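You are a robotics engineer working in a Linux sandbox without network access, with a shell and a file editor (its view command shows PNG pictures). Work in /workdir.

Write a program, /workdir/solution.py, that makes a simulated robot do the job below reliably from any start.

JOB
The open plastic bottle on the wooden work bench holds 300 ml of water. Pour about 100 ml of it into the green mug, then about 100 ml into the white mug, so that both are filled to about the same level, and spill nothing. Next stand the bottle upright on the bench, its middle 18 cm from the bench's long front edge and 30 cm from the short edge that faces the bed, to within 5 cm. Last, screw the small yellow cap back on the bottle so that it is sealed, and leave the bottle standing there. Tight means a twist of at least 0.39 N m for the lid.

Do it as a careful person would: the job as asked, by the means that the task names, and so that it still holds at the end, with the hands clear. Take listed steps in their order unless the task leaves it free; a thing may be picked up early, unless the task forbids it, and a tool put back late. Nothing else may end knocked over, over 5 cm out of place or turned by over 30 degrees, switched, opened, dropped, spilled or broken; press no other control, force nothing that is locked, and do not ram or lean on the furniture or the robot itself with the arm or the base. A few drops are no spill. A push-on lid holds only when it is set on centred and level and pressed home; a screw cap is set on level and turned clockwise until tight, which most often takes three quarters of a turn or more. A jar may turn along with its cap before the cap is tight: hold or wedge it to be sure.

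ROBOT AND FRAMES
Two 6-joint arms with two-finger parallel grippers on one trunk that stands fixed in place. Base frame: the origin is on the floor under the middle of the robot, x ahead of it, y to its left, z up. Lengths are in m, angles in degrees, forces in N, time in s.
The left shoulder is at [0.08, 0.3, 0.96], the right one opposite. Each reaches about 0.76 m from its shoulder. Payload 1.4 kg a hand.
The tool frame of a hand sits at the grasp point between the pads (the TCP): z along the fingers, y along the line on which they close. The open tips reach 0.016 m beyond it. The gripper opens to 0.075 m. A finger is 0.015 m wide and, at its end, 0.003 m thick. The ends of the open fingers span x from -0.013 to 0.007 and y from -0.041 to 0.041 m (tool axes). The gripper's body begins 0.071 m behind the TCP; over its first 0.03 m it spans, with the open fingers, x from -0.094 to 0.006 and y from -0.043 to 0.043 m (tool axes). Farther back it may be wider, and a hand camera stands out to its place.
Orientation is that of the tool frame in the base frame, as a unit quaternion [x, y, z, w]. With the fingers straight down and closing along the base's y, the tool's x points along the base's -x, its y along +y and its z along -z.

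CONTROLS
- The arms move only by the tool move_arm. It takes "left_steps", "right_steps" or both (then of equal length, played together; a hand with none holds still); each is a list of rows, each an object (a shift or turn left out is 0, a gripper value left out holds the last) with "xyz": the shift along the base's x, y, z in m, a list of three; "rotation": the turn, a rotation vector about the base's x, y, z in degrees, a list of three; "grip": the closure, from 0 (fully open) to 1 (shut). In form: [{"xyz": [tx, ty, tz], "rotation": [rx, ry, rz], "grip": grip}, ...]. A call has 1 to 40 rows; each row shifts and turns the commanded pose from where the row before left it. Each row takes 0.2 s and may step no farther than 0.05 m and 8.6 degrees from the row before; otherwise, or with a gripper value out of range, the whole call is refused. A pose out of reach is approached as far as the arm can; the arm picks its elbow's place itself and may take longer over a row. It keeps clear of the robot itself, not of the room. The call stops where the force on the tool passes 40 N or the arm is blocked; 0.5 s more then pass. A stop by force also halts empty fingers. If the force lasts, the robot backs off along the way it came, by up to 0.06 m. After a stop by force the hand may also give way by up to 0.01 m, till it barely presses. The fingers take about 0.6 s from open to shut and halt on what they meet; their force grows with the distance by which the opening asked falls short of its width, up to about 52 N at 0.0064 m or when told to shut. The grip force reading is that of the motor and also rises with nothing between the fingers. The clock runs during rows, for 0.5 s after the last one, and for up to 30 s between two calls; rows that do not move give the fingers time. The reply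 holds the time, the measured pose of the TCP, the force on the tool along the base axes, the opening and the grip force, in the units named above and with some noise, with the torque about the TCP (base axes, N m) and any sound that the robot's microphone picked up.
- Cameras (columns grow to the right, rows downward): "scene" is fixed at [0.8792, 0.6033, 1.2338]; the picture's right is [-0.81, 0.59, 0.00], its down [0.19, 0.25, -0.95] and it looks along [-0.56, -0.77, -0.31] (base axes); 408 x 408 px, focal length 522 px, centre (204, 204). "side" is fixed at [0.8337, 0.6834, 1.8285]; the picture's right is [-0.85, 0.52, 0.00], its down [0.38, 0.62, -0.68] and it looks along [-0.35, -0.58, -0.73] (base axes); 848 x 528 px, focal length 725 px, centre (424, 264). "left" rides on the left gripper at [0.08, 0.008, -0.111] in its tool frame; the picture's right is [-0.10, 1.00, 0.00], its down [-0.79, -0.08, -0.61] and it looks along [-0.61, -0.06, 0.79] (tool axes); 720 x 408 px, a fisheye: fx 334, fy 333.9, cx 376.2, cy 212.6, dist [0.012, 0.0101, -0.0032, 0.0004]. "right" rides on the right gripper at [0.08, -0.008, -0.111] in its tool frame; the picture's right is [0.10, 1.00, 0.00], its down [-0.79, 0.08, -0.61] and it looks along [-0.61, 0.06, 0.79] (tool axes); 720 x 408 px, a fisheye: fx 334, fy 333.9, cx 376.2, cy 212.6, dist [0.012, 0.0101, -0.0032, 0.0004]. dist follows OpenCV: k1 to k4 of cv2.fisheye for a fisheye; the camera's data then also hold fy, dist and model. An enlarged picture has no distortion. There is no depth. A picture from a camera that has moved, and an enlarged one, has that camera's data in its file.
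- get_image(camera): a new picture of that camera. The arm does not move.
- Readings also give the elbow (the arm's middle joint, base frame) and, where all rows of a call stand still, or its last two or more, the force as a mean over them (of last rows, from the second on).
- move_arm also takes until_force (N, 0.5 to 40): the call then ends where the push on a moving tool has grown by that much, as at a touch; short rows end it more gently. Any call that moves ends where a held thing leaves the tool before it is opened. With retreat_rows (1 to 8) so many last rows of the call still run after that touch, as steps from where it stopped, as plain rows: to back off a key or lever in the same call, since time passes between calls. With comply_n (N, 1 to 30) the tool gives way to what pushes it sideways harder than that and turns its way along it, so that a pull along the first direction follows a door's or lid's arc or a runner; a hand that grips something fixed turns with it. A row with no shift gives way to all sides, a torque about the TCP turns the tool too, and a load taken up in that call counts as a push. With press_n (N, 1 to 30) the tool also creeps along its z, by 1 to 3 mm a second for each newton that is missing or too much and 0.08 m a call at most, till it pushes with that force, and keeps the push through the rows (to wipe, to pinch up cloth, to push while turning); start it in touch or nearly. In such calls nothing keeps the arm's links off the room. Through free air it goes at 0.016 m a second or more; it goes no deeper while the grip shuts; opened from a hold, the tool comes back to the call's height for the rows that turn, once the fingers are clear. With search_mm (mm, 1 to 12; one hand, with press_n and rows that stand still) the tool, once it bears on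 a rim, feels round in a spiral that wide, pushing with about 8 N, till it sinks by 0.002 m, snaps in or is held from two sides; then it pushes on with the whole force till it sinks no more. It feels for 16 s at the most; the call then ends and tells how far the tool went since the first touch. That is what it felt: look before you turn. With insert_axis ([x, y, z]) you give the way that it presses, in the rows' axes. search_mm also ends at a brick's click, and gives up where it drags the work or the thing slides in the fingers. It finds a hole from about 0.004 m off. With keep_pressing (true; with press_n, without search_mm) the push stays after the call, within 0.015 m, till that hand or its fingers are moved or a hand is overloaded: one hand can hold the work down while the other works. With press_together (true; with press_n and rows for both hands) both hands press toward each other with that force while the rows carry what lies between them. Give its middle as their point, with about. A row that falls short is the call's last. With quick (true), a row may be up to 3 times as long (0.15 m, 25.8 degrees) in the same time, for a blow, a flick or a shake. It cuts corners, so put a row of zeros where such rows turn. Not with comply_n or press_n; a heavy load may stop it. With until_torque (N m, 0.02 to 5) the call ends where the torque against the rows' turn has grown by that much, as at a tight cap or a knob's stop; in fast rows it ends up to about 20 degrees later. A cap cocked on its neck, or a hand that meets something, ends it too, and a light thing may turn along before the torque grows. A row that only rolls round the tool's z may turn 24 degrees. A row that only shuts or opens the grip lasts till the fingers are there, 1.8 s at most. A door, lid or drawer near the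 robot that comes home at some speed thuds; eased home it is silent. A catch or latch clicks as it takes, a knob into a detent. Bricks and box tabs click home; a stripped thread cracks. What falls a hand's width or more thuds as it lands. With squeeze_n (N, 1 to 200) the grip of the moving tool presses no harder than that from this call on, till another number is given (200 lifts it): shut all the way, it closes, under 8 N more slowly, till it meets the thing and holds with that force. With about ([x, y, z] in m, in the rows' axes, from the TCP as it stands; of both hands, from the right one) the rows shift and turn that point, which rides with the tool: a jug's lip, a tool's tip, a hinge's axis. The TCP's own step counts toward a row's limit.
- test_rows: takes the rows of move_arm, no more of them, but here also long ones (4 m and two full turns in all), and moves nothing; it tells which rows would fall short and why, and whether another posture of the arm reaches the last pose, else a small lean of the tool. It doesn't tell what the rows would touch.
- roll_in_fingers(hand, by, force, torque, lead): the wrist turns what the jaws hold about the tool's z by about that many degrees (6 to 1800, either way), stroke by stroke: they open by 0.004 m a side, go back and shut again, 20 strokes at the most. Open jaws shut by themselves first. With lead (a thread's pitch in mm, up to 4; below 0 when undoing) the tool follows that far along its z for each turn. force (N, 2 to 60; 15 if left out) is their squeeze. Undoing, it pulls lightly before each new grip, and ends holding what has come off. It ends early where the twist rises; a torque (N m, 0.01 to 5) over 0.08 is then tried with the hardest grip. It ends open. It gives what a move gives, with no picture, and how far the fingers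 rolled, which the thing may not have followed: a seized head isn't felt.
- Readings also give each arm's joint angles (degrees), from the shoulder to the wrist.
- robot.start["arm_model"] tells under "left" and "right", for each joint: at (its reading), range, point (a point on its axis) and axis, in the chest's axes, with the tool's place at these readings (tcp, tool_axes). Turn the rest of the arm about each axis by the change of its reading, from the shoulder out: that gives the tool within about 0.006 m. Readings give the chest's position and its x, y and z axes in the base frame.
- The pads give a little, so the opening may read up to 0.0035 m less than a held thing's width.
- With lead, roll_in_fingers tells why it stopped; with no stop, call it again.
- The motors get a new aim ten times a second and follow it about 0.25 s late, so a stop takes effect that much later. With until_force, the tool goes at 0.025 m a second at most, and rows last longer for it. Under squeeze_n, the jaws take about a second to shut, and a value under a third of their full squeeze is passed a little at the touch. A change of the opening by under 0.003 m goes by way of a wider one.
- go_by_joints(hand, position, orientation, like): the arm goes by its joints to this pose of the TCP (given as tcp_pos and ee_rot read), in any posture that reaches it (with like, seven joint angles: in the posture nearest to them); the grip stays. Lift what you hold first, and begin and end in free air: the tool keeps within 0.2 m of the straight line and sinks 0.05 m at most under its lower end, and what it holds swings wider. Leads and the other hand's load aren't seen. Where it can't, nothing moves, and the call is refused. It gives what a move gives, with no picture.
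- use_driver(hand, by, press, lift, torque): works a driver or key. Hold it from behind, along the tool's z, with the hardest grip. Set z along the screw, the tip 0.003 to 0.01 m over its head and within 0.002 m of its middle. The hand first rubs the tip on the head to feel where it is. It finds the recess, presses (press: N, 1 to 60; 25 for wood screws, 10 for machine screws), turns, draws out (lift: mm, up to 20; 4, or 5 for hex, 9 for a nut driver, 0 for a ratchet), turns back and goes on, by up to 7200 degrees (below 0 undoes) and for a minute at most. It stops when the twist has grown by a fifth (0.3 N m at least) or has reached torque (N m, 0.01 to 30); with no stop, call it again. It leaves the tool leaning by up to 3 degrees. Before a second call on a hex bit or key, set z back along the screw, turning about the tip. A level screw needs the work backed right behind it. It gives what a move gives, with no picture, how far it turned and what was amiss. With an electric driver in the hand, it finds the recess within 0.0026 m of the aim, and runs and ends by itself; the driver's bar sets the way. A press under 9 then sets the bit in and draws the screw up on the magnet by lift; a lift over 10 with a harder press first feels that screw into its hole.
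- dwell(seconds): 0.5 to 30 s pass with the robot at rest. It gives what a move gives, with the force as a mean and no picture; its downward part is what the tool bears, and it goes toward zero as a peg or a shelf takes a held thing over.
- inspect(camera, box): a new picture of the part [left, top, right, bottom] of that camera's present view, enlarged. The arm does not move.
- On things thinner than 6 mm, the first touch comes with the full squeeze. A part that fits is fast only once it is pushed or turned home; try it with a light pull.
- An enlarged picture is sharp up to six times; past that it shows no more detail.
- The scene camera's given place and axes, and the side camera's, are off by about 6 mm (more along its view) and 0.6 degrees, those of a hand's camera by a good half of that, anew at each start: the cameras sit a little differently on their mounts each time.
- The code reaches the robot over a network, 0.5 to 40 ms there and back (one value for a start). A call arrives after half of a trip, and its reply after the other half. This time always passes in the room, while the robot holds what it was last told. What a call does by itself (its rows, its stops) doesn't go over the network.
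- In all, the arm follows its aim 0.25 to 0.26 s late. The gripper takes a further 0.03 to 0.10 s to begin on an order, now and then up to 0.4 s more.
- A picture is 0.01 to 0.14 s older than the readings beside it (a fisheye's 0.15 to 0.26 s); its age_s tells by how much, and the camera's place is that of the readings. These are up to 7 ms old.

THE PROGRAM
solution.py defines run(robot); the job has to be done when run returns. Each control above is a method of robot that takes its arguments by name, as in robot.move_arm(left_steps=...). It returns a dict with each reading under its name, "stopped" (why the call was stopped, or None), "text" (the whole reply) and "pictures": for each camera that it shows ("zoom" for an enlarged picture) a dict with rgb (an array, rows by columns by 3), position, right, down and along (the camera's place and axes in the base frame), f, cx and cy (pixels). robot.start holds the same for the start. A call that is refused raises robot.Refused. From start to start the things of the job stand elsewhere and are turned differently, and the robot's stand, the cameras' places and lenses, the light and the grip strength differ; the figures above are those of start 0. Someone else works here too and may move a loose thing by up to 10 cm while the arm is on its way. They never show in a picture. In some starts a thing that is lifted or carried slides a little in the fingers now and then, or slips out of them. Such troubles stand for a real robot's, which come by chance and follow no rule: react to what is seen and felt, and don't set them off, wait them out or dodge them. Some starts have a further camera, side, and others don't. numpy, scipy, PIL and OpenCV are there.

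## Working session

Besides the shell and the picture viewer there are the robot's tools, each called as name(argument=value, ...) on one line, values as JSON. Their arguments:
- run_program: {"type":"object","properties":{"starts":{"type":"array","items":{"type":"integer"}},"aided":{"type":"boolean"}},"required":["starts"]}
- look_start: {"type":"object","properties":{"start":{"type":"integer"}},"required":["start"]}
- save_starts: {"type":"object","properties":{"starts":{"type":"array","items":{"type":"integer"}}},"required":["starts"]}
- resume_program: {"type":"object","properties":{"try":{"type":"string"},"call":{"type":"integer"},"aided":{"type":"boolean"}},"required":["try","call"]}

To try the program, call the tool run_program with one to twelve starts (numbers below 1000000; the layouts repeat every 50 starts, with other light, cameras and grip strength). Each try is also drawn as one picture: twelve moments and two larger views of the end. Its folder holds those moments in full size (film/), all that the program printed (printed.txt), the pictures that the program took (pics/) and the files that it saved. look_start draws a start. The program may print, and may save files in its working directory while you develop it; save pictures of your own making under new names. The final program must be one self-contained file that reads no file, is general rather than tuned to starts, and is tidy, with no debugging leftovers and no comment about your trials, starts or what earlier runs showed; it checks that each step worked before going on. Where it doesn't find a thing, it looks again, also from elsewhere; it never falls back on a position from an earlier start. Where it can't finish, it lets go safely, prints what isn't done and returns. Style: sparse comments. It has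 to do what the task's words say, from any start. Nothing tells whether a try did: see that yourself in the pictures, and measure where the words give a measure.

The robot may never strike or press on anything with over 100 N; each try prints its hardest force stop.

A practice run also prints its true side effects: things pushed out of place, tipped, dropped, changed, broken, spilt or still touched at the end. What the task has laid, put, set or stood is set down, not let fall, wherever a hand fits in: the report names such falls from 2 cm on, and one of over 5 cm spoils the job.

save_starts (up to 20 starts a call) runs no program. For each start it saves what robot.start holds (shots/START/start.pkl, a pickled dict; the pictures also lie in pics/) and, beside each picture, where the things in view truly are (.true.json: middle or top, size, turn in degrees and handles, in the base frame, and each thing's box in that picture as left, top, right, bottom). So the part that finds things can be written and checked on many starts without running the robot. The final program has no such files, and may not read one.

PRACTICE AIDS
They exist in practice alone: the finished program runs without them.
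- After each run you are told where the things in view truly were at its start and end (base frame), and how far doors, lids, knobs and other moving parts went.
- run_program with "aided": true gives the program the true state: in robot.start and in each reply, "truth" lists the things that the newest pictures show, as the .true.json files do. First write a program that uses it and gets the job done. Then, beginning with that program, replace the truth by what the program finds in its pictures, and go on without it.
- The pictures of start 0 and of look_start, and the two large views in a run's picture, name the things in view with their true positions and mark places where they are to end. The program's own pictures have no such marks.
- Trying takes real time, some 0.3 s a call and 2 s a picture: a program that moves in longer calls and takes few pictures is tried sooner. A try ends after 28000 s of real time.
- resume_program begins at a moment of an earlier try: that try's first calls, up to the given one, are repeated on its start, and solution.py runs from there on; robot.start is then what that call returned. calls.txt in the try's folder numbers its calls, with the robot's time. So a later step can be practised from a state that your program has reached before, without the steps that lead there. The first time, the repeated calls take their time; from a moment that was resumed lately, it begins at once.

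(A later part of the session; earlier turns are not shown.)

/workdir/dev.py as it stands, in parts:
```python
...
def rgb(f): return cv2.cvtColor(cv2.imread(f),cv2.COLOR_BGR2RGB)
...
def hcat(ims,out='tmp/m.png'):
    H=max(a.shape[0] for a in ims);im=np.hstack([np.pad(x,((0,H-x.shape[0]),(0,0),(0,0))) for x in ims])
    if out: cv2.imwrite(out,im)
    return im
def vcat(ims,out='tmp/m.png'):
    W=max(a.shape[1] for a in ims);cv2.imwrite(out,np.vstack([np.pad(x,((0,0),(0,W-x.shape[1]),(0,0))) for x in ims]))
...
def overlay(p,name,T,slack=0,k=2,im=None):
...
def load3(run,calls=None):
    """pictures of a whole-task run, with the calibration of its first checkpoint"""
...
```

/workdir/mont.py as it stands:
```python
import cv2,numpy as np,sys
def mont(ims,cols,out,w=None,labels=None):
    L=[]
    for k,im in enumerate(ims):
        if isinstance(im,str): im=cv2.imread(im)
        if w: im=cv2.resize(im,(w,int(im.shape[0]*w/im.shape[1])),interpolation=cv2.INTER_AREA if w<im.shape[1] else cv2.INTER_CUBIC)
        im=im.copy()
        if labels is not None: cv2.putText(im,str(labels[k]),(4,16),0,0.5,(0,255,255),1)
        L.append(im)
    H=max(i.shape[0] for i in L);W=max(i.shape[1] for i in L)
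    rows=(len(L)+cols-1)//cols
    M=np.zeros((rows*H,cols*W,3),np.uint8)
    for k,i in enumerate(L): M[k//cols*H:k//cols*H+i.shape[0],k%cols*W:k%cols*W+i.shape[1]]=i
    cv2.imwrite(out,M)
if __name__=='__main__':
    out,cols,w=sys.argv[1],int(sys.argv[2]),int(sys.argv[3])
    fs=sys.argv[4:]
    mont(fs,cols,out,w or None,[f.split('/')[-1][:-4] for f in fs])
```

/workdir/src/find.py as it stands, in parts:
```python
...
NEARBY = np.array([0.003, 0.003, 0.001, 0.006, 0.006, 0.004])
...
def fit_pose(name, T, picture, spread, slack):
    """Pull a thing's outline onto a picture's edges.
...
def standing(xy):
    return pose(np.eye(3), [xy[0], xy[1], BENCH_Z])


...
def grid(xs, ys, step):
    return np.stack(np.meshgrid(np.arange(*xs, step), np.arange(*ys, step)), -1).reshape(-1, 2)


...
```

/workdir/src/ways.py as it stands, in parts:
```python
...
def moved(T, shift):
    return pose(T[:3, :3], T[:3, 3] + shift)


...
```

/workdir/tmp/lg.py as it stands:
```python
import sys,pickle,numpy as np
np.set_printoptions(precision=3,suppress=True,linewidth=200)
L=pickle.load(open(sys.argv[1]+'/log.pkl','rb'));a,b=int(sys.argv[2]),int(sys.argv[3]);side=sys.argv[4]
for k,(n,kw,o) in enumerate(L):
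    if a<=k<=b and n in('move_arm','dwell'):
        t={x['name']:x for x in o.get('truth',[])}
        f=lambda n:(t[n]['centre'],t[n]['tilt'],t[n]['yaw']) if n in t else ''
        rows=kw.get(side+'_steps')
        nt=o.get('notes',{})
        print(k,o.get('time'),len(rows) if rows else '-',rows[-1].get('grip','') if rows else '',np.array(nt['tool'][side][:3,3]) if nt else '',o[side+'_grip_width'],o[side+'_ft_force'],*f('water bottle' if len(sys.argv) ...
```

```bash
cd /workdir; cat runs/008_start10/printed.txt | head -30; cat dev.py | head -120; cat tmp/v1.py; cat src/pic.py
```

```text
[np.float64(0.87), np.float64(0.85), np.float64(0.65), np.float64(0.47)]
[0.4808 0.2359] [ 0.5626 -0.2408] [0.5653 0.0699] [0.691  0.0278]
time: 65.0
left_tcp_pos: [0.5783, 0.0655, 0.845]
left_ee_rot: [0.173, 0.783, -0.124, 0.584]
left_ft_force: [0.5, -0.1, 0.5]
left_mean force: [1.38, -0.9, 0.03]
left_wrist_torque: [0.01, -0.01, -0.01]
left_grip_width: 0.0536
left_grasp_force: 51.8
left_joint angles: [24.3, 42.2, 0.0, 113.9, -49.4, 89
lift 0.0006173167155225645 0.0536 51.3
[ 50. -45.] 0.042
Traceback (most recent call last):
  File "solution.py", line 1023, in run
    try: main(robot)
         ~~~~^^^^^^^
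  File "solution.py", line 1057, in main
    B.go(o,q);B.picture(o);B.close_up(o,M,0.065)
    ~~~~^^^^^
  File "solution.py", line 854, in go
    self.move(arm, self.route(arm, goal)[1:] or [goal], grip=grip)
                   ~~~~~~~~~~^^^^^^^^^^^
  File "solution.py", line 836, in route
    lifts = [[q] + [j for j in (arm.joints_for(raised(arm.tool_at(q), h)) for h in (0.06, 0.12, 0.2))
                               ^^^^^^^^^^^^^^^^^^^^^^^^^^^^^^^^^^^^^^^^^^^^^^^^^^^^^^^^^^^^^^^^^^^^^^
import sys,glob,pickle,os,time
os.environ.setdefault('OPENBLAS_NUM_THREADS','1')
for f in ['kin','arm','pic','find','plan','ways','see','task']:
    if os.path.exists(f'/workdir/src/{f}.py'): exec(compile(open(f'/workdir/src/{f}.py').read(),f'/workdir/src/{f}.py','exec'))
from mont import mont
np.set_printoptions(precision=3,suppress=True,linewidth=170)
rad=np.radians;deg=np.degrees
def rgb(f): return cv2.cvtColor(cv2.imread(f),cv2.COLOR_BGR2RGB)
def bgr(p): return cv2.cvtColor(p.rgb.round().astype(np.uint8),cv2.COLOR_RGB2BGR)
def load(run,upto=None):
    L=pickle.load(open(run+'/log.pkl','rb'));s=L[0][2]
    files=sorted((f for f in glob.glob(run+'/pics/*.png') if '/000_' not in f),key=lambda f:int(os.path.basename(f).split('_')[0]))
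    arms={a:Arm(a,s) for a in SIDES};P=[];n=0;truth={}
    for k,(name,kw,o) in enumerate(L):
        if 'left_tcp_pos' in o:
            for a in SIDES: arms[a].read(o)
        if len(P)<2:
          for x in o.get('truth',[]):
            key={'water bottle':'bottle','lid':'cap','front of the bench':'bench'}.get(x['name'])
            if x['name']=='mug': key='green' if x['centre'][1]>0 else 'white'
            if key:
                x=dict(x)
                if x['name']=='mug': x['xy']=np.array(x['centre'][:2])-0.019*np.array([math.cos(rad(x['yaw'])),math.sin(rad(x['yaw']))])
                elif key!='bench': x['xy']=np.array(x['centre'][:2])
                truth.setdefault(key,x)
        if name in('get_image','inspect') and 'refused' not in o:
            a=kw['camera'];d=dict(list(o['pictures'].values())[0]);d['rgb']=rgb(files[n]);n+=1
            if a in SIDES:
                p=Picture(d,arms[a],arms[OTHER[a]]);p.call=k;p.truth=o.get('truth');p.file=files[n-1];p.notes=o.get('notes',{});P.append(p)
                if len(P)==upto: break
    return arms,P,truth,L
def circle(c,r,n=60):
    t=np.linspace(0,2*np.pi,n);return np.array(c)+r*np.c_[np.cos(t),np.sin(t),0*t]
def draw(im,p,X,col=(0,0,255),k=1):
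    cv2.polylines(im,[np.clip(((p.project(X)+.5)*k-.5)*16,-1e5,1e5).round().astype(np.int32)],False,col,1,cv2.LINE_AA,4)
def rect(p,T,rs,zs,ppm=4000,grid=0.01):
    """picture rectified on the tangent-silhouette surface of a solid of revolution with pose T"""
    e=apply(inverse(T),p.eye);D=math.hypot(*e[:2]);t=np.r_[e[:2]/D,0];s=np.cross(UP,t)
    r,z=np.meshgrid(np.arange(rs[0],rs[1],1/ppm),np.arange(zs[1],zs[0],-1/ppm))
    X=(r*np.sqrt(1-(r/D)**2))[...,None]*s+(r*r/D)[...,None]*t+z[...,None]*UP
    im=sample(bgr(p),p.project(apply(T,X))).copy()
    im=(255*(im/np.percentile(im,99.5)).clip(0,1)**0.9).astype(np.uint8)
    for zz in np.arange(math.ceil(zs[0]/grid)*grid,zs[1],grid):
        y=int(round((zs[1]-zz)*ppm));cv2.line(im,(0,y),(14,y),(0,255,255));cv2.line(im,(im.shape[1]-14,y),(im.shape[1],y),(0,255,255));cv2.putText(im,f'{zz*1000:.0f}',(15,y+4),0,0.4,(0,255,255))
    for rr in np.arange(math.ceil(rs[0]/grid)*grid,rs[1],grid):
        x=int(round((rr-rs[0])*ppm));cv2.line(im,(x,0),(x,10),(0,255,255));cv2.line(im,(x,im.shape[0]-10),(x,im.shape[0]),(0,255,255));cv2.putText(im,f'{rr*1000:.0f}',(x-8,24),0,0.35,(0,255,255))
    return im
SL=np.array([12,12,8,8,5,5,2,2,2])/1000
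def calibrate(arms,P,n=18):
    Q=P[:n];S=Scene(arms);S.learn_wood(Q);S.find_yaw(Q);S.calibrate(Q,np.geomspace(0.06,0.003,12));S.find_edges(Q);S.score={}
    for k in THINGS: S.place[k],S.score[k]=S.search(k,Q)
    S.calibrate(Q,SL)
    for p in P[n:]: p.T=p.arm.camera(p)[0]
    return S
def br(im,g=1.0):
    if not isinstance(im,np.ndarray): im=bgr(im)
    return (255*(im/np.percentile(im,99.7)).clip(0,1)**g).astype(np.uint8)
def plane(p,T,o,u,v,us,vs,ppm,grid=0.01,g=0.7):
    a,b=np.meshgrid(np.arange(*us,1/ppm),np.arange(*vs,1/ppm))
    im=br(sample(bgr(p),p.project(apply(T,np.array(o)+a[...,None]*np.array(u)+b[...,None]*np.array(v)))),g)
    for y in np.arange(math.ceil(vs[0]/grid)*grid,vs[1],grid):
        Y=int(round((y-vs[0])*ppm));cv2.putText(im,f'{y*1000:.0f}',(0,Y+4),0,0.35,(0,255,255))
        for x in np.arange(math.ceil(us[0]/grid)*grid,us[1],grid):
            X=int(round((x-us[0])*ppm));cv2.circle(im,(X,Y),1,(0,255,255),-1);cv2.putText(im,f'{x*1000:.0f}',(X-10,10),0,0.33,(0,255,255))
    return im
def hcat(ims,out='tmp/m.png'):
    H=max(a.shape[0] for a in ims);im=np.hstack([np.pad(x,((0,H-x.shape[0]),(0,0),(0,0))) for x in ims])
    if out: cv2.imwrite(out,im)
    return im
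def vcat(ims,out='tmp/m.png'):
    W=max(a.shape[1] for a in ims);cv2.imwrite(out,np.vstack([np.pad(x,((0,0),(0,W-x.shape[1]),(0,0))) for x in ims]))
KEY={'green mug':'green','white mug':'white','bottle':'bottle','cap':'cap'}
def overlay(p,name,T,slack=0,k=2,im=None):
    if im is None: im=cv2.resize(br(p,0.8),None,fx=k,fy=k,interpolation=cv2.INTER_CUBIC)
    for X,N,c in contours(name,T,p):
        o,w,seen,fits=p.match(X,N,c,slack)
        for a,b,ww,se,f in zip(p.project(X),p.project(X+N*o[:,None]),w,seen,fits):
            P2=lambda a:tuple(np.clip(((a+.5)*k-.5)*16,-1e6,1e6).round().astype(int))
            cv2.circle(im,P2(a),20,(0,255,0) if f else (0,0,255) if se else (255,0,0),-1,cv2.LINE_AA,4)
            if ww>0 and not f: cv2.line(im,P2(a),P2(b),(0,255,255),1,cv2.LINE_AA,4)
    return im
def ck(f):
    exec(open('/workdir/src/devlog.py').read(),globals());return restore(open(f,'rb').read(),None)
def load2(run,arms):
    """pictures of a resumed run"""
    L=pickle.load(open(run+'/log.pkl','rb'));P=[];n=0
    files=sorted((f for f in glob.glob(run+'/pics/*.png') if '/000_' not in f),key=lambda f:int(os.path.basename(f).split('_')[0]))
    files=files[len(files)-sum(x[0] in('get_image','inspect') and 'refused' not in x[2] for x in L):]
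    for k,(name,kw,o) in enumerate(L):
        if 'left_tcp_pos' in o:
            for a in SIDES: arms[a].read(o)
        if name in('get_image','inspect') and 'refused' not in o:
            a=kw['camera'];d=dict(list(o['pictures'].values())[0]);d['rgb']=rgb(files[n]);n+=1
            p=Picture(d,arms[a],arms[OTHER[a]]);p.call=k;p.file=files[n-1];P.append(p)
    return P,L
def load3(run,calls=None):
    """pictures of a whole-task run, with the calibration of its first checkpoint"""
    job=ck(sorted(glob.glob(run+'/ck_step1_*'))[0]);arms=job.body.arms
    L=pickle.load(open(run+'/log.pkl','rb'));P={};n=0
    files=sorted((f for f in glob.glob(run+'/pics/*.png') if '/000_' not in f),key=lambda f:int(os.path.basename(f).split('_')[0]))
    for k,(name,kw,o) in enumerate(L):
        if 'left_tcp_pos' in o and name in('move_arm','dwell','start'):
            for a in SIDES: arms[a].read(o)
        for a,st in o.get('notes',{}).get('state',{}).items(): arms[a].load,arms[a].held,arms[a].play=st
        if name in('get_image','inspect') and 'refused' not in o:
            P[k]=None
    ks=list(P);files=dict(zip(ks,files[len(files)-len(ks):]));P={}
    for k,(name,kw,o) in enumerate(L):
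        if 'left_tcp_pos' in o and name in('move_arm','dwell','start'):
            for a in SIDES: arms[a].read(o)
        for a,st in o.get('notes',{}).get('state',{}).items(): arms[a].load,arms[a].held,arms[a].play=st
        if k in files and (calls is None or (calls(k,name,kw) if callable(calls) else k in calls)):
            a=kw['camera'];d=dict(list(o['pictures'].values())[0]);d['rgb']=rgb(files[k])
            p=Picture(d,arms[a],arms[OTHER[a]],o.get('notes',{}).get('depth',math.inf));p.call=k;p.file=files[k];p.truth=o.get('truth');p.notes=o.get('notes',{});P[k]=p
    return job,P,L
import sys;sys.path.insert(0,'/workdir')
from dev import *
def pics(run):
    L=pickle.load(open(run+'/log.pkl','rb'))
    files=sorted((f for f in glob.glob(run+'/pics/*.png') if '/000_' not in f),key=lambda f:int(os.path.basename(f).split('_')[0]))
    ks=[k for k,x in enumerate(L) if x[0] in('get_image','inspect') and 'refused' not in x[2]]
    return dict(zip(ks,files[len(files)-len(ks):]))
if __name__=='__main__':
    run=sys.argv[1];F=pics(run);H=int(sys.argv[2]);ims=[]
    for k in sys.argv[3:]:
        k=max(j for j in F if j<=int(k));im=br(cv2.imread(F[k]),0.8);im=cv2.resize(im,None,fx=H/im.shape[0],fy=H/im.shape[0],interpolation=cv2.INTER_AREA)
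        cv2.putText(im,str(k),(3,14),0,0.5,(0,255,255));ims.append(im)
    rows=[[]]
    for im in ims:
        if sum(x.shape[1] for x in rows[-1])+im.shape[1]>1400: rows.append([])
        rows[-1].append(im)
    vcat([hcat(r,None) for r in rows])


def camera_pose(data):
    R = Rotation.from_matrix(np.c_[data["right"], data["down"], data["along"]]).as_matrix()
    return pose(R, data["position"])


def box_corners(xs, ys, zs):
    return np.array([[x, y, z] for x in xs for y in ys for z in zs], float)


def hand_solids(opening):
    """Convex pieces of a gripper, as corner points in its tool frame."""
    half = opening / 2
    fingers = [np.r_[box_corners((-0.004, 0.007), (s * half, s * (half + 0.003)), (0.016,)),
                     box_corners((-0.08, 0.008), (s * (half + 0.002), s * (half + 0.025)), (-0.052, -0.068))]
               for s in (1, -1)]
    return fingers + [box_corners((-0.094, 0.006), (-0.045, 0.045), (-0.062, -0.09))]


def sample(image, uv):
    shape = uv.shape[:-1]
    flat = np.ascontiguousarray(uv, np.float32).reshape(-1, 2)
    count = len(flat)
    flat = np.pad(flat, ((0, 1024 - count % 1024), (0, 0))).reshape(-1, 1024, 2)
    out = cv2.remap(image, flat, None, cv2.INTER_LINEAR, borderMode=cv2.BORDER_CONSTANT)
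    return out.reshape((-1,) + image.shape[2:])[:count].reshape(shape + image.shape[2:])


def ramp(x, low, high):
    return np.clip((x - low) / (high - low), 0, 1)


def colour_classes(tint):
    """How far a tint counts as wood, green, pale and yellow."""
    red, blue, light = np.moveaxis(tint, -1, 0)
    green = ramp(-red - 0.45 * blue, 0.15, 0.3) * ramp(-red, 0.17, 0.3)
    pale = ramp(blue, 0.25, 0.45) * ramp(-red, -0.02, 0.08) * (1 - green)
    yellow = ramp(-blue, 0.2, 0.45) * ramp(red, -0.3, -0.2) * ramp(light, -0.8, -0.5)
    wood = ramp(-blue, -0.5, -0.3) * ramp(-np.abs(red), -0.25, -0.15) * ramp(light, -0.9, -0.6)
    return np.stack([wood, green, pale, yellow], -1)


class Picture:
    """A hand camera's picture, with the pose that the camera truly had."""

    def __init__(self, data, arm, other, depth=math.inf):
        self.rgb = np.asarray(data["rgb"], np.float32)
        self.dist = data.get("dist")
        scale = 0.5 if self.dist is None else 1.0
        self.rgb = cv2.resize(self.rgb, None, fx=scale, fy=scale, interpolation=cv2.INTER_AREA)
        self.smooth = cv2.GaussianBlur(self.rgb, (0, 0), 0.8)
        self.focal = np.array([data["f"], data.get("fy", data["f"])]) * scale
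        self.centre = np.array([data["cx"], data["cy"]]) * scale - 0.5
        self.given = camera_pose(data)
        self.arm, self.other, self.depth = arm, other, depth
        self.q, self.play, self.load, self.opening = arm.q.copy(), arm.play.copy(), arm.load, arm.opening
        self.other_q, self.other_opening, self.other_held = other.q.copy(), other.opening, other.held
        self.T = arm.camera(self)[0]

    @property
    def eye(self):
        return self.T[:3, 3]

    @property
    def tool(self):
        return self.T @ inverse(self.arm.mount)

    def stretch(self, angle):
        return 1 + np.polyval(list(self.dist[::-1]) + [0], angle * angle)

    def project(self, points):
        d = (np.asarray(points) - self.eye) @ self.T[:3, :3]
        if self.dist is None:
            return d[..., :2] / np.maximum(d[..., 2:], 1e-4) * self.focal + self.centre
        r = np.hypot(d[..., 0], d[..., 1]) + 1e-12
        angle = np.minimum(np.arctan2(r, d[..., 2]), 2.0)
        return d[..., :2] * (angle * self.stretch(angle) / r)[..., None] * self.focal + self.centre

    def bearings(self, uv):
        xy = (np.asarray(uv, float) - self.centre) / self.focal
        r = np.linalg.norm(xy, axis=-1, keepdims=True) + 1e-12
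        angle = np.arctan(r)
        if self.dist is not None:
            for _ in range(8):
                angle = r / self.stretch(angle)
        return np.concatenate([xy / r * np.sin(angle), np.cos(angle)], -1)

    def pixel_size(self, points):
        return np.linalg.norm(points - self.eye, axis=-1) / self.focal[0]

    def paint(self, mask, corners):
        """Blank out what of a convex solid lies nearer than the picture's subject."""
        t = np.linspace(0, 1, 9)[:, None, None, None]
        points = (corners[:, None] * t + corners[None] * (1 - t)).reshape(-1, 3)
        rays = points - self.eye
        points = points[(unit(rays) @ self.T[:3, 2] > 0.05) & (np.linalg.norm(rays, axis=1) < self.depth)]
        if len(points) > 2:
            uv = np.clip(self.project(points), -30000, 30000).round().astype(np.int32)
            cv2.fillConvexPoly(mask, cv2.convexHull(uv), 0)

    @cached_property
    def clear(self):
        """1 where the picture shows the room rather than the robot."""
        rows, cols = self.rgb.shape[:2]
        mask = np.ones((rows, cols), np.uint8)
        if self.dist is not None:
            v, u = np.ogrid[:rows, :cols]
            mask[np.hypot(u - self.centre[0], v - self.centre[1]) > 1.1 * self.focal[0]] = 0
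        for solid in hand_solids(self.opening):
            self.paint(mask, apply(self.tool, solid))
        joints = self.other_q + self.other.model[:6]
        tool, points = self.other.tool_at(joints), chain(self.other.side, joints)[1]
        wrist = box_corners((-0.085, -0.015), (-0.03, 0.03), (-0.09, -0.2))
        camera = box_corners((-0.02, 0.102), (-0.012, 0.012), (-0.108, -0.134))
        held = [ball[:3] + box_corners(*[(-0.8 * ball[3], 0.8 * ball[3])] * 3) for ball in self.other_held]
        for solid in hand_solids(self.other_opening) + [wrist, camera] + held:
            self.paint(mask, apply(tool, solid))
        ball = box_corners(*[(-0.033, 0.033)] * 3)
        for a, b in zip(points[1:4], points[2:5]):
            self.paint(mask, np.r_[a + ball, b + ball])
        size = 5 if self.dist is None else 21
        mask = cv2.erode(mask, cv2.getStructuringElement(cv2.MORPH_ELLIPSE, (size, size)))
        mask[:2] = mask[-2:] = mask[:, :2] = mask[:, -2:] = 0
        return mask

    def shows(self, uv):
        return sample(self.clear, uv) > 0

    def tint(self, rgb):
        """Log colour relative to the bench top: redness, blueness and brightness."""
        haze = 0.12 * self.arm.wood[1]
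        return np.log((rgb + haze) / (self.arm.wood + haze)) @ np.float32([[1, 0, 0], [-1, -1, 1], [0, 1, 0]])

    def colours_at(self, points):
        """Colour classes at points in space, and whether the picture shows them."""
        uv = self.project(points)
        return colour_classes(self.tint(sample(self.smooth, uv))), self.shows(uv)

    @cached_property
    def lines(self):
        """Straight edges: the normal of each one's plane of sight, its direction and its length."""
        grey = self.smooth @ np.float32([0.5, 0.4, 0.1])
        grey = (255 * np.clip(grey / np.percentile(grey, 99), 0, 1) ** 0.7).astype(np.uint8)
        ends = cv2.createLineSegmentDetector(cv2.LSD_REFINE_STD, 0.8, 0.6, 1.2).detect(grey)[0]
        ends = np.zeros((0, 2, 2)) if ends is None else ends.reshape(-1, 2, 2)
        length = np.linalg.norm(ends[:, 0] - ends[:, 1], axis=1)
        keep = (length > 16) & self.shows(ends.mean(1))
        a, b = self.bearings(ends[keep, 0]), self.bearings(ends[keep, 1])
        return unit(np.cross(a, b)), unit(b - a), length[keep]

    def match(self, points, normals, contrast, slack):
        """Seek the picture's edge near each outline point.

        Returns its offset along the normal, a robust weight, whether the point is in view, and whether it fits.
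        """
        pixel = self.pixel_size(points)
        reach = max(3, math.ceil(slack / pixel.mean()))
        steps = np.arange(-reach - 3, reach + 3.1, 0.5)
        uv = self.project(points[:, None] + normals[:, None] * (pixel[:, None] * steps)[..., None])
        rgb, shown = sample(self.smooth, uv), self.shows(uv)
        inner, outer = (rgb[:, :-12] + rgb[:, 3:-9]) / 2, (rgb[:, 9:-3] + rgb[:, 12:]) / 2
        shown = shown[:, :-12] & shown[:, 12:]
        drop = contrast(self.tint(inner), self.tint(outer)) * shown
        best = (np.sqrt(drop.clip(0)) * (1 - 0.3 * (steps[6:-6] / reach) ** 2)).argmax(1)
        change = (outer - inner)[np.arange(len(best)), best]
        slope = (np.gradient(rgb, axis=1) * change[:, None]).sum(2).clip(0) ** 2
        offset = steps[best + 6]
        for _ in range(3):
            window = slope * np.exp(-((steps - offset[:, None]) / 2.0) ** 2) + 1e-9
            offset = window @ steps / window.sum(1)
        seen = shown[:, 2 * reach]
        found = seen & (drop.max(1) > 1) & (np.abs(offset) < reach)
        weight = found / (1 + (offset / (0.3 * reach)) ** 2) / (0.8 * pixel)
        return offset * pixel, weight, seen, found & (np.abs(offset) < 1.5)
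```

```bash
cd /workdir; cat > tmp/t30.py <<'E'
import sys;sys.path.insert(0,'/workdir')
from dev import *
say=lambda *a:None
rows=[]
ims=[]
for run,k,name in [('022_start2',84,'label'),('022_start2',197,'label'),('022_start11',119,'cap'),('022_start11',179,'cap'),('022_start11',228,'cap'),('022_start29',117,'cap')]:
    job,P,L=load3('runs/'+run,lambda j,n,kw:n=='inspect' and k-3<j<=k+1)
    p=P[max(j for j in P if j<=k+1)]
    T=standing(p.notes['point'][:2])
    seen,share,shown=fit_pose(name,T,p,NEARBY,0.007)
    print(run,p.call,share,shown,p.rgb.shape,p.arm.wood)
    im=overlay(p,name,seen,0.003,k=1);im=cv2.resize(im,(440,440));ims.append(im)
vcat([hcat(ims[:3],None),hcat(ims[3:],None)])
E
python3 tmp/t30.py
```

```text
022_start2 83 0.203125 1.0 (360, 360, 3) [138.774  94.661  37.819]
022_start2 197 0.90625 1.0 (360, 360, 3) [138.774  94.661  37.819]
022_start11 118 0.2625 1.0 (360, 360, 3) [136.28   93.032  36.599]
022_start11 178 0.2375 1.0 (360, 360, 3) [136.28   93.032  36.599]
022_start11 227 0.1625 1.0 (360, 360, 3) [136.28   93.032  36.599]
022_start29 116 0.1 1.0 (360, 360, 3) [144.736  95.514  33.972]
```

View /workdir/tmp/m.png

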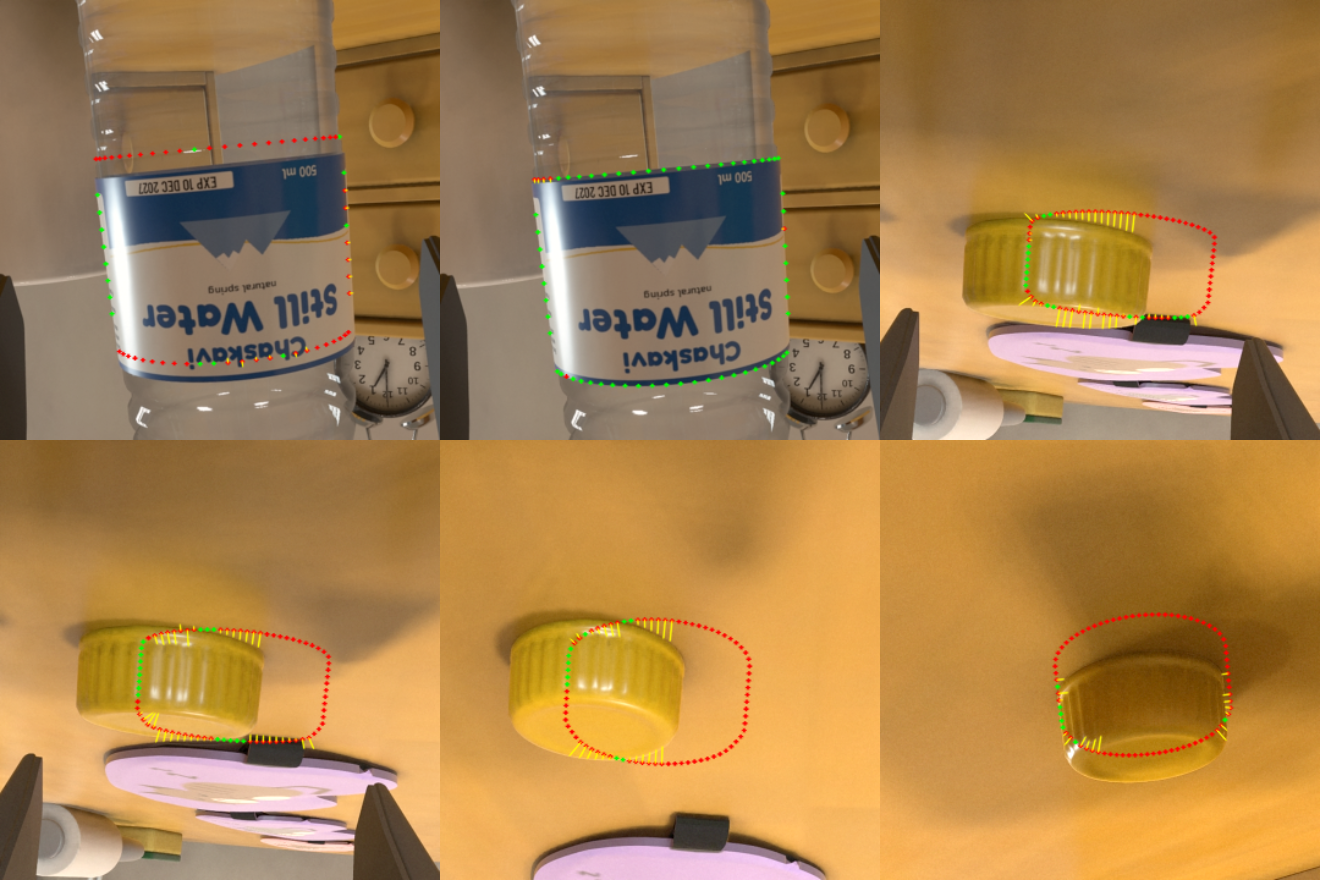

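```bash
cd /workdir; cat > tmp/t31.py <<'E'
import sys;sys.path.insert(0,'/workdir')
from dev import *
say=lambda *a:None
def multi(name,T,p):
    best=None
    for a,b in grid((-0.016,0.017),(-0.016,0.017),0.008):
        r=fit_pose(name,moved(T,p.T[:3,:2]@[a,b]),p,NEARBY,0.005)
        if best is None or r[1]>best[1]+0.02: best=r
    return best
for run in sys.argv[1:]:
    job,P,L=load3('runs/'+run,lambda j,n,kw:n=='inspect')
    print(run,{a:deg(x.model[:6]).round(1) for a,x in job.body.arms.items()})
    for k,p in P.items():
        pt=p.notes['point'];r=p.notes['radius']
        name={0.055:'label',0.034:'cap' if pt[2]<0.8 else 'ring'}.get(r)
        if not name: continue
        t={x['name']:x for x in p.truth}.get('lid' if name=='cap' else 'water bottle')
        if not t: continue
        T=standing(t['centre'])
        S,share,_=multi(name,T,p)
        d=p.T[:3,:3].T@(S[:3,3]-T[:3,3])*1000
        print(k,p.arm.side,name,round(share,2),'err cam',d.round(1),'exp',(p.T[:3,:3].T@(S[:3,3]-standing(pt)[:3,3])*1000).round(1),'q',deg(p.q).round(1),'F',L[k][2].get(p.arm.side+'_ft_force'))
E
python3 tmp/t31.py 022_start11 022_start29 022_start2
```

```text
022_start11 {'left': array([ 0.4,  0.3,  0.1,  2.8, -0.5,  0.7]), 'right': array([-0.5,  0.2,  0.5,  2.1,  1.3,  1.2])}
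45 left label 0.91 err cam [-0.7  3.2  2.4] exp [0.3 3.8 0.8] q [-40.   15.8  65.4 -69.2   1.8  -1.2] F None
47 left label 0.86 err cam [-0.1  3.1  1.4] exp [0.9 3.4 0.4] q [-40.2  26.2  57.2 -70.8   1.9  -1.1] F None
89 left label 0.92 err cam [0.  3.5 1.8] exp [ 0.4  4.3 -1.4] q [-46.1  25.2  44.6 -50.8   1.7  -1.3] F None
91 left label 0.92 err cam [-0.5  2.4  1.4] exp [-0.1  2.7  0.1] q [-46.3  34.1  36.2 -51.    1.8  -1.3] F None
110 right cap 0.99 err cam [-2.6 -2.5  4. ] exp [-4.6 -2.6  6.5] q [ 16.8  71.2 -55.4  38.7  42.2 -49. ] F None
118 right cap 0.66 err cam [-10.6   6.2   6.8] exp [-7.7  6.5  5.4] q [ 18.2  80.7 -65.7  38.2  41.9 -47.7] F None
147 left label 0.92 err cam [-0.1  3.7  1.1] exp [1.1 3.6 1.1] q [-46.3  24.4  45.8 -51.2   1.8  -1.3] F None
149 left label 0.94 err cam [-0.3  3.4  0.8] exp [0.2 3.3 1. ] q [-46.2  33.8  36.8 -51.5   1.7  -1.3] F None
170 right cap 0.98 err cam [-2.7 -2.3  4.4] exp [-5.6 -2.5  8.6] q [ 16.8  71.3 -56.3  39.9  42.1 -49.2] F None
178 right cap 0.64 err cam [-11.8   1.4  -3.6] exp [-8.8  1.6 -4.7] q [ 18.   81.7 -68.2  40.   42.1 -48. ] F None
207 left label 0.92 err cam [-0.9  4.1  1.2] exp [1.1 4.2 0.3] q [-46.4  24.7  45.3 -50.9   2.   -1.4] F None
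209 left label 0.94 err cam [-1.5  3.1  1.5] exp [-0.3  3.1  1.4] q [-46.2  33.8  36.6 -51.3   1.7  -1.3] F None
227 right cap 0.99 err cam [-2.6 -1.9  3.7] exp [-9.8 -2.  10.7] q [ 17.2  70.9 -55.9  41.5  40.4 -49.5] F None
256 left label 0.83 err cam [-0.2  4.   0.5] exp [0.7 3.7 1.1] q [-46.3  25.4  45.9 -52.    1.9  -1.4] F None
259 left label 0.89 err cam [-0.5  3.   0.8] exp [0.1 2.7 1.7] q [-46.2  34.5  36.4 -51.3   1.3  -1.2] F None
277 right cap 0.99 err cam [-1.8 -2.8  3.7] exp [-1.9 -2.8  5.3] q [ 16.5  70.8 -54.1  36.3  43.8 -48.2] F None
281 right cap 0.7 err cam [-2.9 -2.1  4. ] exp [-0.8 -1.9  2.7] q [ 17.8  78.  -58.3  32.6  43.7 -47.2] F None
293 right ring 0.67 err cam [-0.9 -0.1  2.6] exp [-2.1 -0.2  4.3] q [ 18.4   4.3  11.2  25.5  29.  -27.2] F None
296 right ring 0.7 err cam [-1.4  0.9  0.7] exp [-0.4  1.  -1. ] q [ 19.2   4.8  15.6  20.   28.8 -26.7] F None
306 right ring 0.91 err cam [-2.5  1.1  1.8] exp [ 0.   1.1 -3.3] q [ 18.8   6.2  18.2  18.6  28.1 -27.3] F None
310 right ring 0.69 err cam [-3.5  1.3 -2.8] exp [ 1.4  1.3 -6.6] q [ 15.6  26.  -14.1  60.6  44.8 -71.7] F None
323 right ring 0.72 err cam [-1.5 -1.   5.8] exp [ 0.7 -1.2  1.2] q [ 15.8  25.6 -13.4  60.1  45.1 -71.4] F None
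337 right ring 0.73 err cam [-1.9 -0.6  4.3] exp [-0.3 -0.9 -0.8] q [ 16.   25.1 -12.7  59.4  44.5 -71. ] F None
350 right ring 0.7 err cam [-2.8  0.7 -2.6] exp [-1.   0.4 -7.9] q [ 16.1  25.5 -13.   59.6  44.5 -71.2] F None
364 right ring 0.72 err cam [-1.1 -0.5  5.6] exp [ 0.6 -0.8  0.5] q [ 15.8  25.4 -12.6  59.3  44.7 -71.1] F None
022_start29 {'left': array([-0.3,  0.3, -0. ,  2.1,  1.8, -0.8]), 'right': array([ 0.1,  0.1, -0.4, -1.8, -0.1,  1.8])}
48 left label 0.95 err cam [0.9 3.5 1.6] exp [1.1 3.8 0.8] q [-39.8  36.5  25.2 -48.6  -1.7   0.4] F None
51 left label 0.86 err cam [0.8 2.7 1.3] exp [0.2 2.8 1.1] q [-40.1  46.5  14.1 -47.2  -1.8   0.8] F None
89 right label 0.98 err cam [-3.1 -0.8  0.5] exp [-2.9 -1.3  2.4] q [ 15.   22.7  48.6 -43.   30.5 -16.1] F None
92 right label 0.94 err cam [-1.6 -1.7  0.9] exp [ 1.4 -1.5  1.2] q [ 18.5  32.4  40.2 -44.3  28.1 -14.8] F None
108 left cap 0.85 err cam [ 1.  -0.4  2.5] exp [ 3.8 -0.6  3.8] q [-17.5  71.4 -53.8  24.2 -26.5  23.6] F None
116 left cap 0.61 err cam [ 7.3  2.9 10.6] exp [ 6.4  3.  11. ] q [-17.9  82.1 -70.5  28.1 -26.5  23.7] F None
139 right label 1.0 err cam [-2.  -0.5  1. ] exp [-0.4 -0.1 -0. ] q [ 15.   22.8  47.3 -41.5  30.4 -16. ] F None
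141 right label 0.91 err cam [-0.8 -1.2  1.3] exp [ 1.2 -0.8  0.4] q [ 18.5  31.7  40.4 -44.   28.1 -14.7] F None
184 right label 0.98 err cam [-3.2 -1.   1.3] exp [-1.6 -0.3 -0.8] q [ 15.4  23.   47.8 -42.7  30.4 -15.9] F None
186 right label 0.94 err cam [-1.8 -1.7  2. ] exp [ 1.4 -1.   0.4] q [ 18.7  31.7  40.3 -44.2  27.8 -14.7] F None
201 left cap 0.82 err cam [ 1.2  1.2 -0.8] exp [ 2.   1.1 -0.6] q [-17.   69.4 -49.   20.1 -27.5  22.8] F None
204 left cap 0.44 err cam [ 1.2 -0.1  3.9] exp [ 0.1 -0.1  4. ] q [-18.1  78.3 -56.5  18.5 -27.5  22.8] F None
215 left ring 0.75 err cam [ 1.3  5.3 -0.5] exp [-0.9  5.5 -2.4] q [-33.9  29.5 -19.5  27.3 -16.2  12.6] F None
218 left ring 0.7 err cam [2.3 5.2 0.8] exp [ 1.3  5.3 -0.7] q [-34.6  28.6 -14.1  22.8 -15.5  12.1] F None
223 left ring 0.59 err cam [3.4 4.2 0.8] exp [ 2.1  4.2 -1.3] q [-34.2  29.  -11.3  20.8 -15.2  12.7] F None
227 left ring 0.56 err cam [ 1.4  6.  -4.9] exp [ 0.2  5.9 -8.3] q [-42.4  33.9 -21.9  30.9  19.8 -20.5] F None
240 left ring 0.5 err cam [1.3 3.6 1. ] exp [ 0.3  3.5 -1.1] q [-42.5  33.7 -21.3  30.5  20.  -20.6] F None
256 left ring 0.62 err cam [ 0.3  6.5 -3.7] exp [ 0.1  6.4 -5.7] q [-42.5  33.9 -21.6  30.6  19.9 -20.5] F None
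272 left ring 0.23 err cam [0.4 7.4 1.2] exp [ 0.2  7.1 -2.5] q [-42.6  34.2 -22.   30.8  20.  -20.4] F None
291 left ring 0.38 err cam [ 1.6 19.   2.3] exp [ 1.7 18.8  0.2] q [-42.6  34.1 -21.6  30.6  19.9 -20.4] F None
022_start2 {'left': array([ 0. ,  0.4,  0.2, -4.1, -0.5,  2.1]), 'right': array([-0.2, -0.3, -0.1, -0.7,  0.3, -0.7])}
45 left label 0.92 err cam [-2.2  5.7 -1.3] exp [-1.1  5.4 -0.8] q [-47.2  24.   48.9 -46.4  46.8 -19.7] F None
47 left label 0.48 err cam [-2.2  0.1 -3.5] exp [ 0.4 -1.1 -1. ] q [-43.   32.1  43.  -49.6  43.3 -17.6] F None
83 left label 0.91 err cam [-0.6  6.2 -1.7] exp [ 2.2  6.  -2. ] q [-32.8  12.1  72.2 -58.   -1.6  -1.3] F None
102 left label 0.91 err cam [-2.1  6.2 -2.2] exp [-0.2  6.2 -2.7] q [-32.6  12.3  72.1 -57.8  -1.5  -1.4] F None
121 left label 0.91 err cam [-1.4  6.2 -1.5] exp [ 1.2  6.1 -1.8] q [-32.7  12.1  72.1 -57.8  -1.6  -1.3] F None
140 left label 0.91 err cam [-1.9  6.7 -1. ] exp [ 0.6  6.5 -1.1] q [-32.8  11.9  72.2 -57.6  -1.8  -1.3] F None
159 left label 0.91 err cam [-2.1  6.  -1.8] exp [ 0.5  6.  -2.5] q [-32.5  12.3  72.  -58.1  -1.8  -1.3] F None
178 left label 0.91 err cam [-1.3  6.7 -1.3] exp [ 1.3  6.5 -1.7] q [-32.7  12.   72.  -57.7  -1.8  -1.2] F None
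197 left label 0.91 err cam [-0.9  6.  -2.3] exp [ 1.9  6.  -3.2] q [-32.8  12.2  72.  -57.8  -1.6  -1.7] F None
199 left label 0.48 err cam [-1.1 -0.4 -2.6] exp [ 0.2 -1.2 -0. ] q [-32.8  23.3  64.3 -60.6  -1.6  -1.7] F None
214 right cap 0.89 err cam [-0.8  0.8  2.3] exp [-3.3  0.5  3.3] q [ 33.   70.3 -48.6  20.2  26.6 -21.3] F None
222 right cap 0.59 err cam [-2.3  6.   3.2] exp [-1.5  6.1  2.1] q [ 33.6  79.6 -58.4  20.3  26.4 -21.2] F None
231 right ring 0.72 err cam [-0.4  2.7  0.3] exp [-3.9  2.4  0.7] q [ 37.6  17.3  -1.1  26.8  25.2 -20.2] F None
233 right ring 0.73 err cam [-0.8  1.  -0.5] exp [-0.5  1.  -0.8] q [ 37.5  17.2   2.2  23.   25.4 -20.2] F None
242 right ring 0.86 err cam [-2.3  2.1 -0.3] exp [-1.6  2.1  0.1] q [ 37.4  18.2   5.6  18.6  26.  -20.7] F None
246 right ring 0.73 err cam [-1.8  3.  -4.5] exp [-0.2  3.3 -3.3] q [ 34.4  34.9 -26.   56.9  41.9 -55. ] F None
260 right ring 0.72 err cam [-1.6  3.2 -5. ] exp [-0.2  3.3 -5.6] q [ 34.5  34.9 -25.9  56.5  42.1 -54.4] F None
273 right ring 0.72 err cam [0.7 2.4 1.8] exp [ 1.3  2.3 -0.5] q [ 34.8  34.9 -25.8  56.3  41.8 -54.2] F None
286 right ring 0.8 err cam [0.8 2.1 2.1] exp [ 0.5  1.8 -1.4] q [ 35.1  34.5 -25.   55.9  41.5 -53.9] F None
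300 right ring 0.77 err cam [2.  2.5 3.9] exp [ 1.7  2.2 -0.3] q [ 35.3  34.1 -24.2  55.2  41.5 -53.7] F None
```

```bash
cd /workdir; python3 tmp/lg.py runs/022_start11 104 120 right lid;python3 tmp/lg.py runs/022_start11 275 288 right lid; python3 tmp/lg.py runs/022_start29 106 118 left lid;python3 tmp/lg.py runs/022_start2 212 228 right lid; cat src/kin.py
```

```text
104 121.0 4  [ 0.606 -0.113  0.929] 0.055 [-2.0, 0.6, -0.6] [0.64, -0.02, 0.766] 0 -90.0 
106 122.6 4  [ 0.626 -0.074  0.875] 0.055 [-14.5, -3.3, -1.8] [0.64, -0.02, 0.766] 0 -90.0 
108 124.3 3  [ 0.636 -0.044  0.83 ] 0.055 [-15.2, -4.1, 0.4] [0.64, -0.02, 0.766] 0 -90.0 
111 128.7 15  [ 0.643 -0.029  0.795] 0.055 [-12.7, -4.4, 2.1] [0.64, -0.02, 0.766] 0 -90.0 
112 129.4 1  [ 0.636 -0.028  0.779] 0.055 [-9.5, -3.7, 1.4] [0.64, -0.02, 0.766] 0 -90.0 
113 130.1 1  [ 0.641 -0.026  0.783] 0.055 [3.3, 1.9, -0.7] [0.64, -0.02, 0.766] 0 -90.0 
114 130.9 1  [ 0.647 -0.024  0.806] 0.055 [2.6, 0.7, -0.2] [0.64, -0.02, 0.766] 0 -90.0 
115 131.8 1  [ 0.638 -0.027  0.777] 0.055 [8.4, 3.5, -3.6] [0.64, -0.02, 0.766] 0 -90.0 
116 132.5 1  [ 0.643 -0.025  0.793] 0.055 [-9.2, -3.0, 1.4] [0.64, -0.02, 0.766] 0 -90.0 
117 133.3 1  [ 0.643 -0.025  0.793] 0.055 [-10.9, -3.9, 1.9] [0.64, -0.02, 0.766] 0 -90.0 
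119 134.1 -  [ 0.643 -0.025  0.796] 0.055 [-7.6, -3.6, 2.2] [0.64, -0.02, 0.766] 0 -90.0 
120 135.2 -  [ 0.643 -0.025  0.796] 0.055 [-8.4, -2.9, 1.2] [0.64, -0.02, 0.766] 0 -90.0 
275 298.1 3  [ 0.639 -0.042  0.834] 0.055 [-8.4, -1.9, 0.4] [0.64, -0.02, 0.766] 0 -90.0 
278 300.8 9  [ 0.642 -0.029  0.793] 0.055 [-9.8, -2.4, 1.9] [0.64, -0.02, 0.766] 0 -90.0 
279 301.5 1  [ 0.641 -0.026  0.784] 0.055 [8.3, 1.4, -1.2] [0.64, -0.02, 0.766] 0 -90.0 
280 302.3 1  [ 0.641 -0.026  0.789] 0.055 [-8.9, -3.1, 0.5] [0.64, -0.02, 0.766] 0 -90.0 
282 303.3 2  [ 0.644 -0.025  0.785] 0.055 [3.6, 0.6, 0.6] [0.64, -0.02, 0.766] 0 -90.0 
283 304.2 1  [ 0.641 -0.026  0.772] 0.055 [7.1, 2.8, 1.2] [0.64, -0.02, 0.766] 0 -90.0 
284 305.1 1  [ 0.641 -0.027  0.772] 0.055 [-13.9, -3.6, 2.9] [0.64, -0.02, 0.766] 0 -90.0 
285 305.9 1  [ 0.641 -0.026  0.773] 0.055 [3.1, 0.9, 0.5] [0.64, -0.02, 0.766] 0 -90.0 
286 306.6 1  [ 0.641 -0.027  0.772] 0.055 [3.5, 0.8, 0.4] [0.64, -0.02, 0.766] 0 -90.0 
287 307.4 1  [ 0.641 -0.027  0.773] 0.055 [12.2, 2.8, -0.6] [0.64, -0.02, 0.766] 0 -90.0 
288 308.1 1  [ 0.64  -0.027  0.773] 0.055 [1.0, -0.1, -1.3] [0.64, -0.02, 0.766] 0 -90.0 
106 122.4 2  [0.679 0.047 0.834] 0.0547 [-14.0, 4.1, 1.3] [0.69, 0.03, 0.766] 0 -90.0 
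109 126.5 15  [0.691 0.039 0.801] 0.0547 [2.1, 0.2, -0.1] [0.69, 0.03, 0.766] 0 -90.0 
110 127.3 1  [0.683 0.037 0.78 ] 0.0547 [-7.1, 1.9, 2.6] [0.69, 0.03, 0.766] 0 -90.0 
111 128.1 1  [0.685 0.035 0.787] 0.0547 [-0.8, 0.1, 0.3] [0.69, 0.03, 0.766] 0 -90.0 
112 129.0 1  [0.684 0.035 0.785] 0.0547 [6.0, -2.0, -3.4] [0.69, 0.03, 0.766] 0 -90.0 
113 129.7 1  [0.686 0.034 0.793] 0.0547 [1.5, -0.3, -1.6] [0.69, 0.03, 0.766] 0 -90.0 
114 130.5 1  [0.682 0.037 0.779] 0.0547 [10.0, -3.2, -4.0] [0.69, 0.03, 0.766] 0 -90.0 
115 131.3 1  [0.694 0.033 0.817] 0.0547 [-7.8, 2.5, 3.0] [0.69, 0.03, 0.766] 0 -90.0 
117 132.1 -  [0.695 0.033 0.82 ] 0.0547 [-3.8, 1.6, 1.0] [0.69, 0.03, 0.766] 0 -90.0 
118 133.3 -  [0.695 0.033 0.82 ] 0.0547 [-4.1, 1.4, 1.7] [0.69, 0.03, 0.766] 0 -90.0 
212 244.2 2  [0.584 0.109 0.833] 0.0551 [-8.5, -6.2, -0.6] [0.59, 0.13, 0.766] 0 -90.0 
215 247.7 13  [0.59  0.122 0.797] 0.0551 [-8.6, -6.6, 2.1] [0.59, 0.13, 0.766] 0 -90.0 
216 248.4 1  [0.588 0.125 0.787] 0.0551 [-10.0, -6.4, 1.4] [0.59, 0.13, 0.766] 0 -90.0 
217 249.1 1  [0.585 0.123 0.781] 0.0551 [3.5, 1.8, -1.4] [0.59, 0.13, 0.766] 0 -90.0 
218 249.8 1  [0.585 0.123 0.782] 0.0551 [-0.9, -0.2, -1.2] [0.59, 0.13, 0.766] 0 -90.0 
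219 250.5 1  [0.588 0.126 0.793] 0.0551 [-3.2, -1.6, -1.4] [0.59, 0.13, 0.766] 0 -90.0 
220 251.2 1  [0.587 0.124 0.787] 0.0551 [-4.1, -1.7, 0.1] [0.59, 0.13, 0.766] 0 -90.0 
221 252.0 1  [0.588 0.124 0.794] 0.0551 [10.0, 6.0, -3.5] [0.59, 0.13, 0.766] 0 -90.0 
223 253.3 4  [0.591 0.126 0.791] 0.0551 [-10.2, -6.4, 1.7] [0.59, 0.13, 0.766] 0 -90.0 
224 254.2 1  [0.589 0.125 0.784] 0.0551 [-11.9, -7.9, 3.1] [0.59, 0.13, 0.766] 0 -90.0 
225 254.9 1  [0.589 0.125 0.783] 0.0551 [-3.5, -1.4, 2.9] [0.59, 0.13, 0.766] 0 -90.0 
226 255.6 1  [0.589 0.124 0.783] 0.0551 [-2.3, -0.7, 0.5] [0.59, 0.13, 0.766] 0 -90.0 
227 257.1 2 1.0 [0.588 0.123 0.78 ] 0.0304 [-3.8, -2.9, 1.1] [0.59, 0.129, 0.768] 0 -90.0 
228 258.8 4  [0.584 0.12  0.803] 0.0304 [15.4, 9.2, -2.7] [0.585, 0.126, 0.79] 1 -90.0 
import math
from contextlib import contextmanager, suppress
from functools import cached_property

import cv2
import numpy as np
from scipy import ndimage
from scipy.linalg import block_diag
from scipy.optimize import least_squares
from scipy.spatial.transform import Rotation

UP = np.array([0.0, 0.0, 1.0])
SIDES = ("left", "right")
SIGN = {"left": 1.0, "right": -1.0}
OTHER = {"left": "right", "right": "left"}

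SHOULDER_Z = 0.96
UPPER_ARM = 0.264
FOREARM = (0.245, 0.06)
WRIST_LINK = 0.074
WRIST_TO_TCP = np.array([0.044, 0.0, 0.1663])
TOOL_AT_ZERO = np.array([[0.0, 0.0, 1.0], [0.0, 1.0, 0.0], [-1.0, 0.0, 0.0]])
JOINT_LOW = np.radians([-140.0, -88.0, -72.0, -88.0, -88.0, -118.0])
JOINT_HIGH = np.radians([140.0, 118.0, 85.0, 88.0, 88.0, 118.0])


def unit(v):
    v = np.asarray(v, float)
    return v / np.linalg.norm(v, axis=-1, keepdims=True)


def rot_x(a):
    c, s = math.cos(a), math.sin(a)
    return np.array([[1.0, 0.0, 0.0], [0.0, c, -s], [0.0, s, c]])


def rot_y(a):
    c, s = math.cos(a), math.sin(a)
    return np.array([[c, 0.0, s], [0.0, 1.0, 0.0], [-s, 0.0, c]])


def rot_z(a):
    c, s = math.cos(a), math.sin(a)
    return np.array([[c, -s, 0.0], [s, c, 0.0], [0.0, 0.0, 1.0]])


def rot_vec(v):
    return cv2.Rodrigues(np.asarray(v, float))[0]


def rot_log(R):
    return Rotation.from_matrix(R).as_rotvec()


def pose(R, p):
    T = np.eye(4)
    T[:3, :3] = R
    T[:3, 3] = p
    return T


def inverse(T):
    return pose(T[:3, :3].T, -T[:3, :3].T @ T[:3, 3])


def apply(T, points):
    return np.asarray(points, float) @ T[:3, :3].T + T[:3, 3]


def heading(yaw, dip):
    """Tool axes with level jaws, the fingers pointing toward yaw and dipping below the horizon."""
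    return rot_z(yaw) @ rot_y(dip) @ TOOL_AT_ZERO


def joints_from_reading(side, reading):
    q = np.radians(np.array(reading, float)[[0, 1, 3, 4, 5, 6]] - [0, 0, 90, 0, 90, 0])
    s = -SIGN[side]
    return q * [s, 1, 1, 1, -s, s]


def chain(side, q):
    """Tool pose, and the points and axes of the six joints."""
    base = np.array([0.06, 0.3 * SIGN[side], SHOULDER_Z])
    R1 = rot_z(q[0])
    shoulder = base + 0.02 * R1[:, 0]
    R2 = R1 @ rot_y(q[1])
    elbow = shoulder + UPPER_ARM * R2[:, 2]
    R3 = R2 @ rot_y(q[2])
    knuckle = elbow + FOREARM[0] * R3[:, 0] + FOREARM[1] * R3[:, 2]
    R4 = R3 @ rot_y(q[3])
    wrist = knuckle + WRIST_LINK * R4[:, 0]
    R = R4 @ rot_z(q[4]) @ rot_x(q[5]) @ TOOL_AT_ZERO
    points = np.array([base, shoulder, elbow, knuckle, wrist, wrist])
    axes = np.array([UP, R1[:, 1], R1[:, 1], R1[:, 1], R4[:, 2], R[:, 2]])
    return pose(R, wrist + R @ WRIST_TO_TCP), points, axes


def forward(side, q):
    return chain(side, q)[0]


def solve_joints(side, T):
    """Joint angles for a tool pose, or None where the arm is too short."""
    R = T[:3, :3]
    w = T[:3, 3] - R @ WRIST_TO_TCP - [0.06, 0.3 * SIGN[side], SHOULDER_Z]
    yaw = math.atan2(w[1], w[0])
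    M = rot_z(-yaw) @ R @ TOOL_AT_ZERO.T
    pitch = math.atan2(-M[2, 0], M[0, 0])
    swing = math.asin(max(-1.0, min(1.0, M[1, 0])))
    roll = math.atan2(-M[1, 2], M[1, 1])
    r = math.hypot(w[0], w[1]) - 0.02 - WRIST_LINK * math.cos(pitch)
    h = w[2] + WRIST_LINK * math.sin(pitch)
    fore = math.hypot(*FOREARM)
    c = (r * r + h * h - UPPER_ARM ** 2 - fore ** 2) / (2 * UPPER_ARM * fore)
    if abs(c) >= 1:
        return None
    bend = math.acos(c)
    lift = math.atan2(r, h) - math.atan2(fore * math.sin(bend), UPPER_ARM + fore * c)
    elbow = bend - math.atan2(*FOREARM)
    return np.array([yaw, lift, elbow, pitch - lift - elbow, swing, roll])


def joint_margin(q):
    if q is None:
        return -math.pi
    return float(min((q - JOINT_LOW).min(), (JOINT_HIGH - q).min()))


def pose_difference(A, B):
    return np.r_[rot_log(A[:3, :3] @ B[:3, :3].T), A[:3, 3] - B[:3, 3]]


def shifted(T, change):
    return pose(rot_vec(change[:3]) @ T[:3, :3], T[:3, 3] + change[3:])
```

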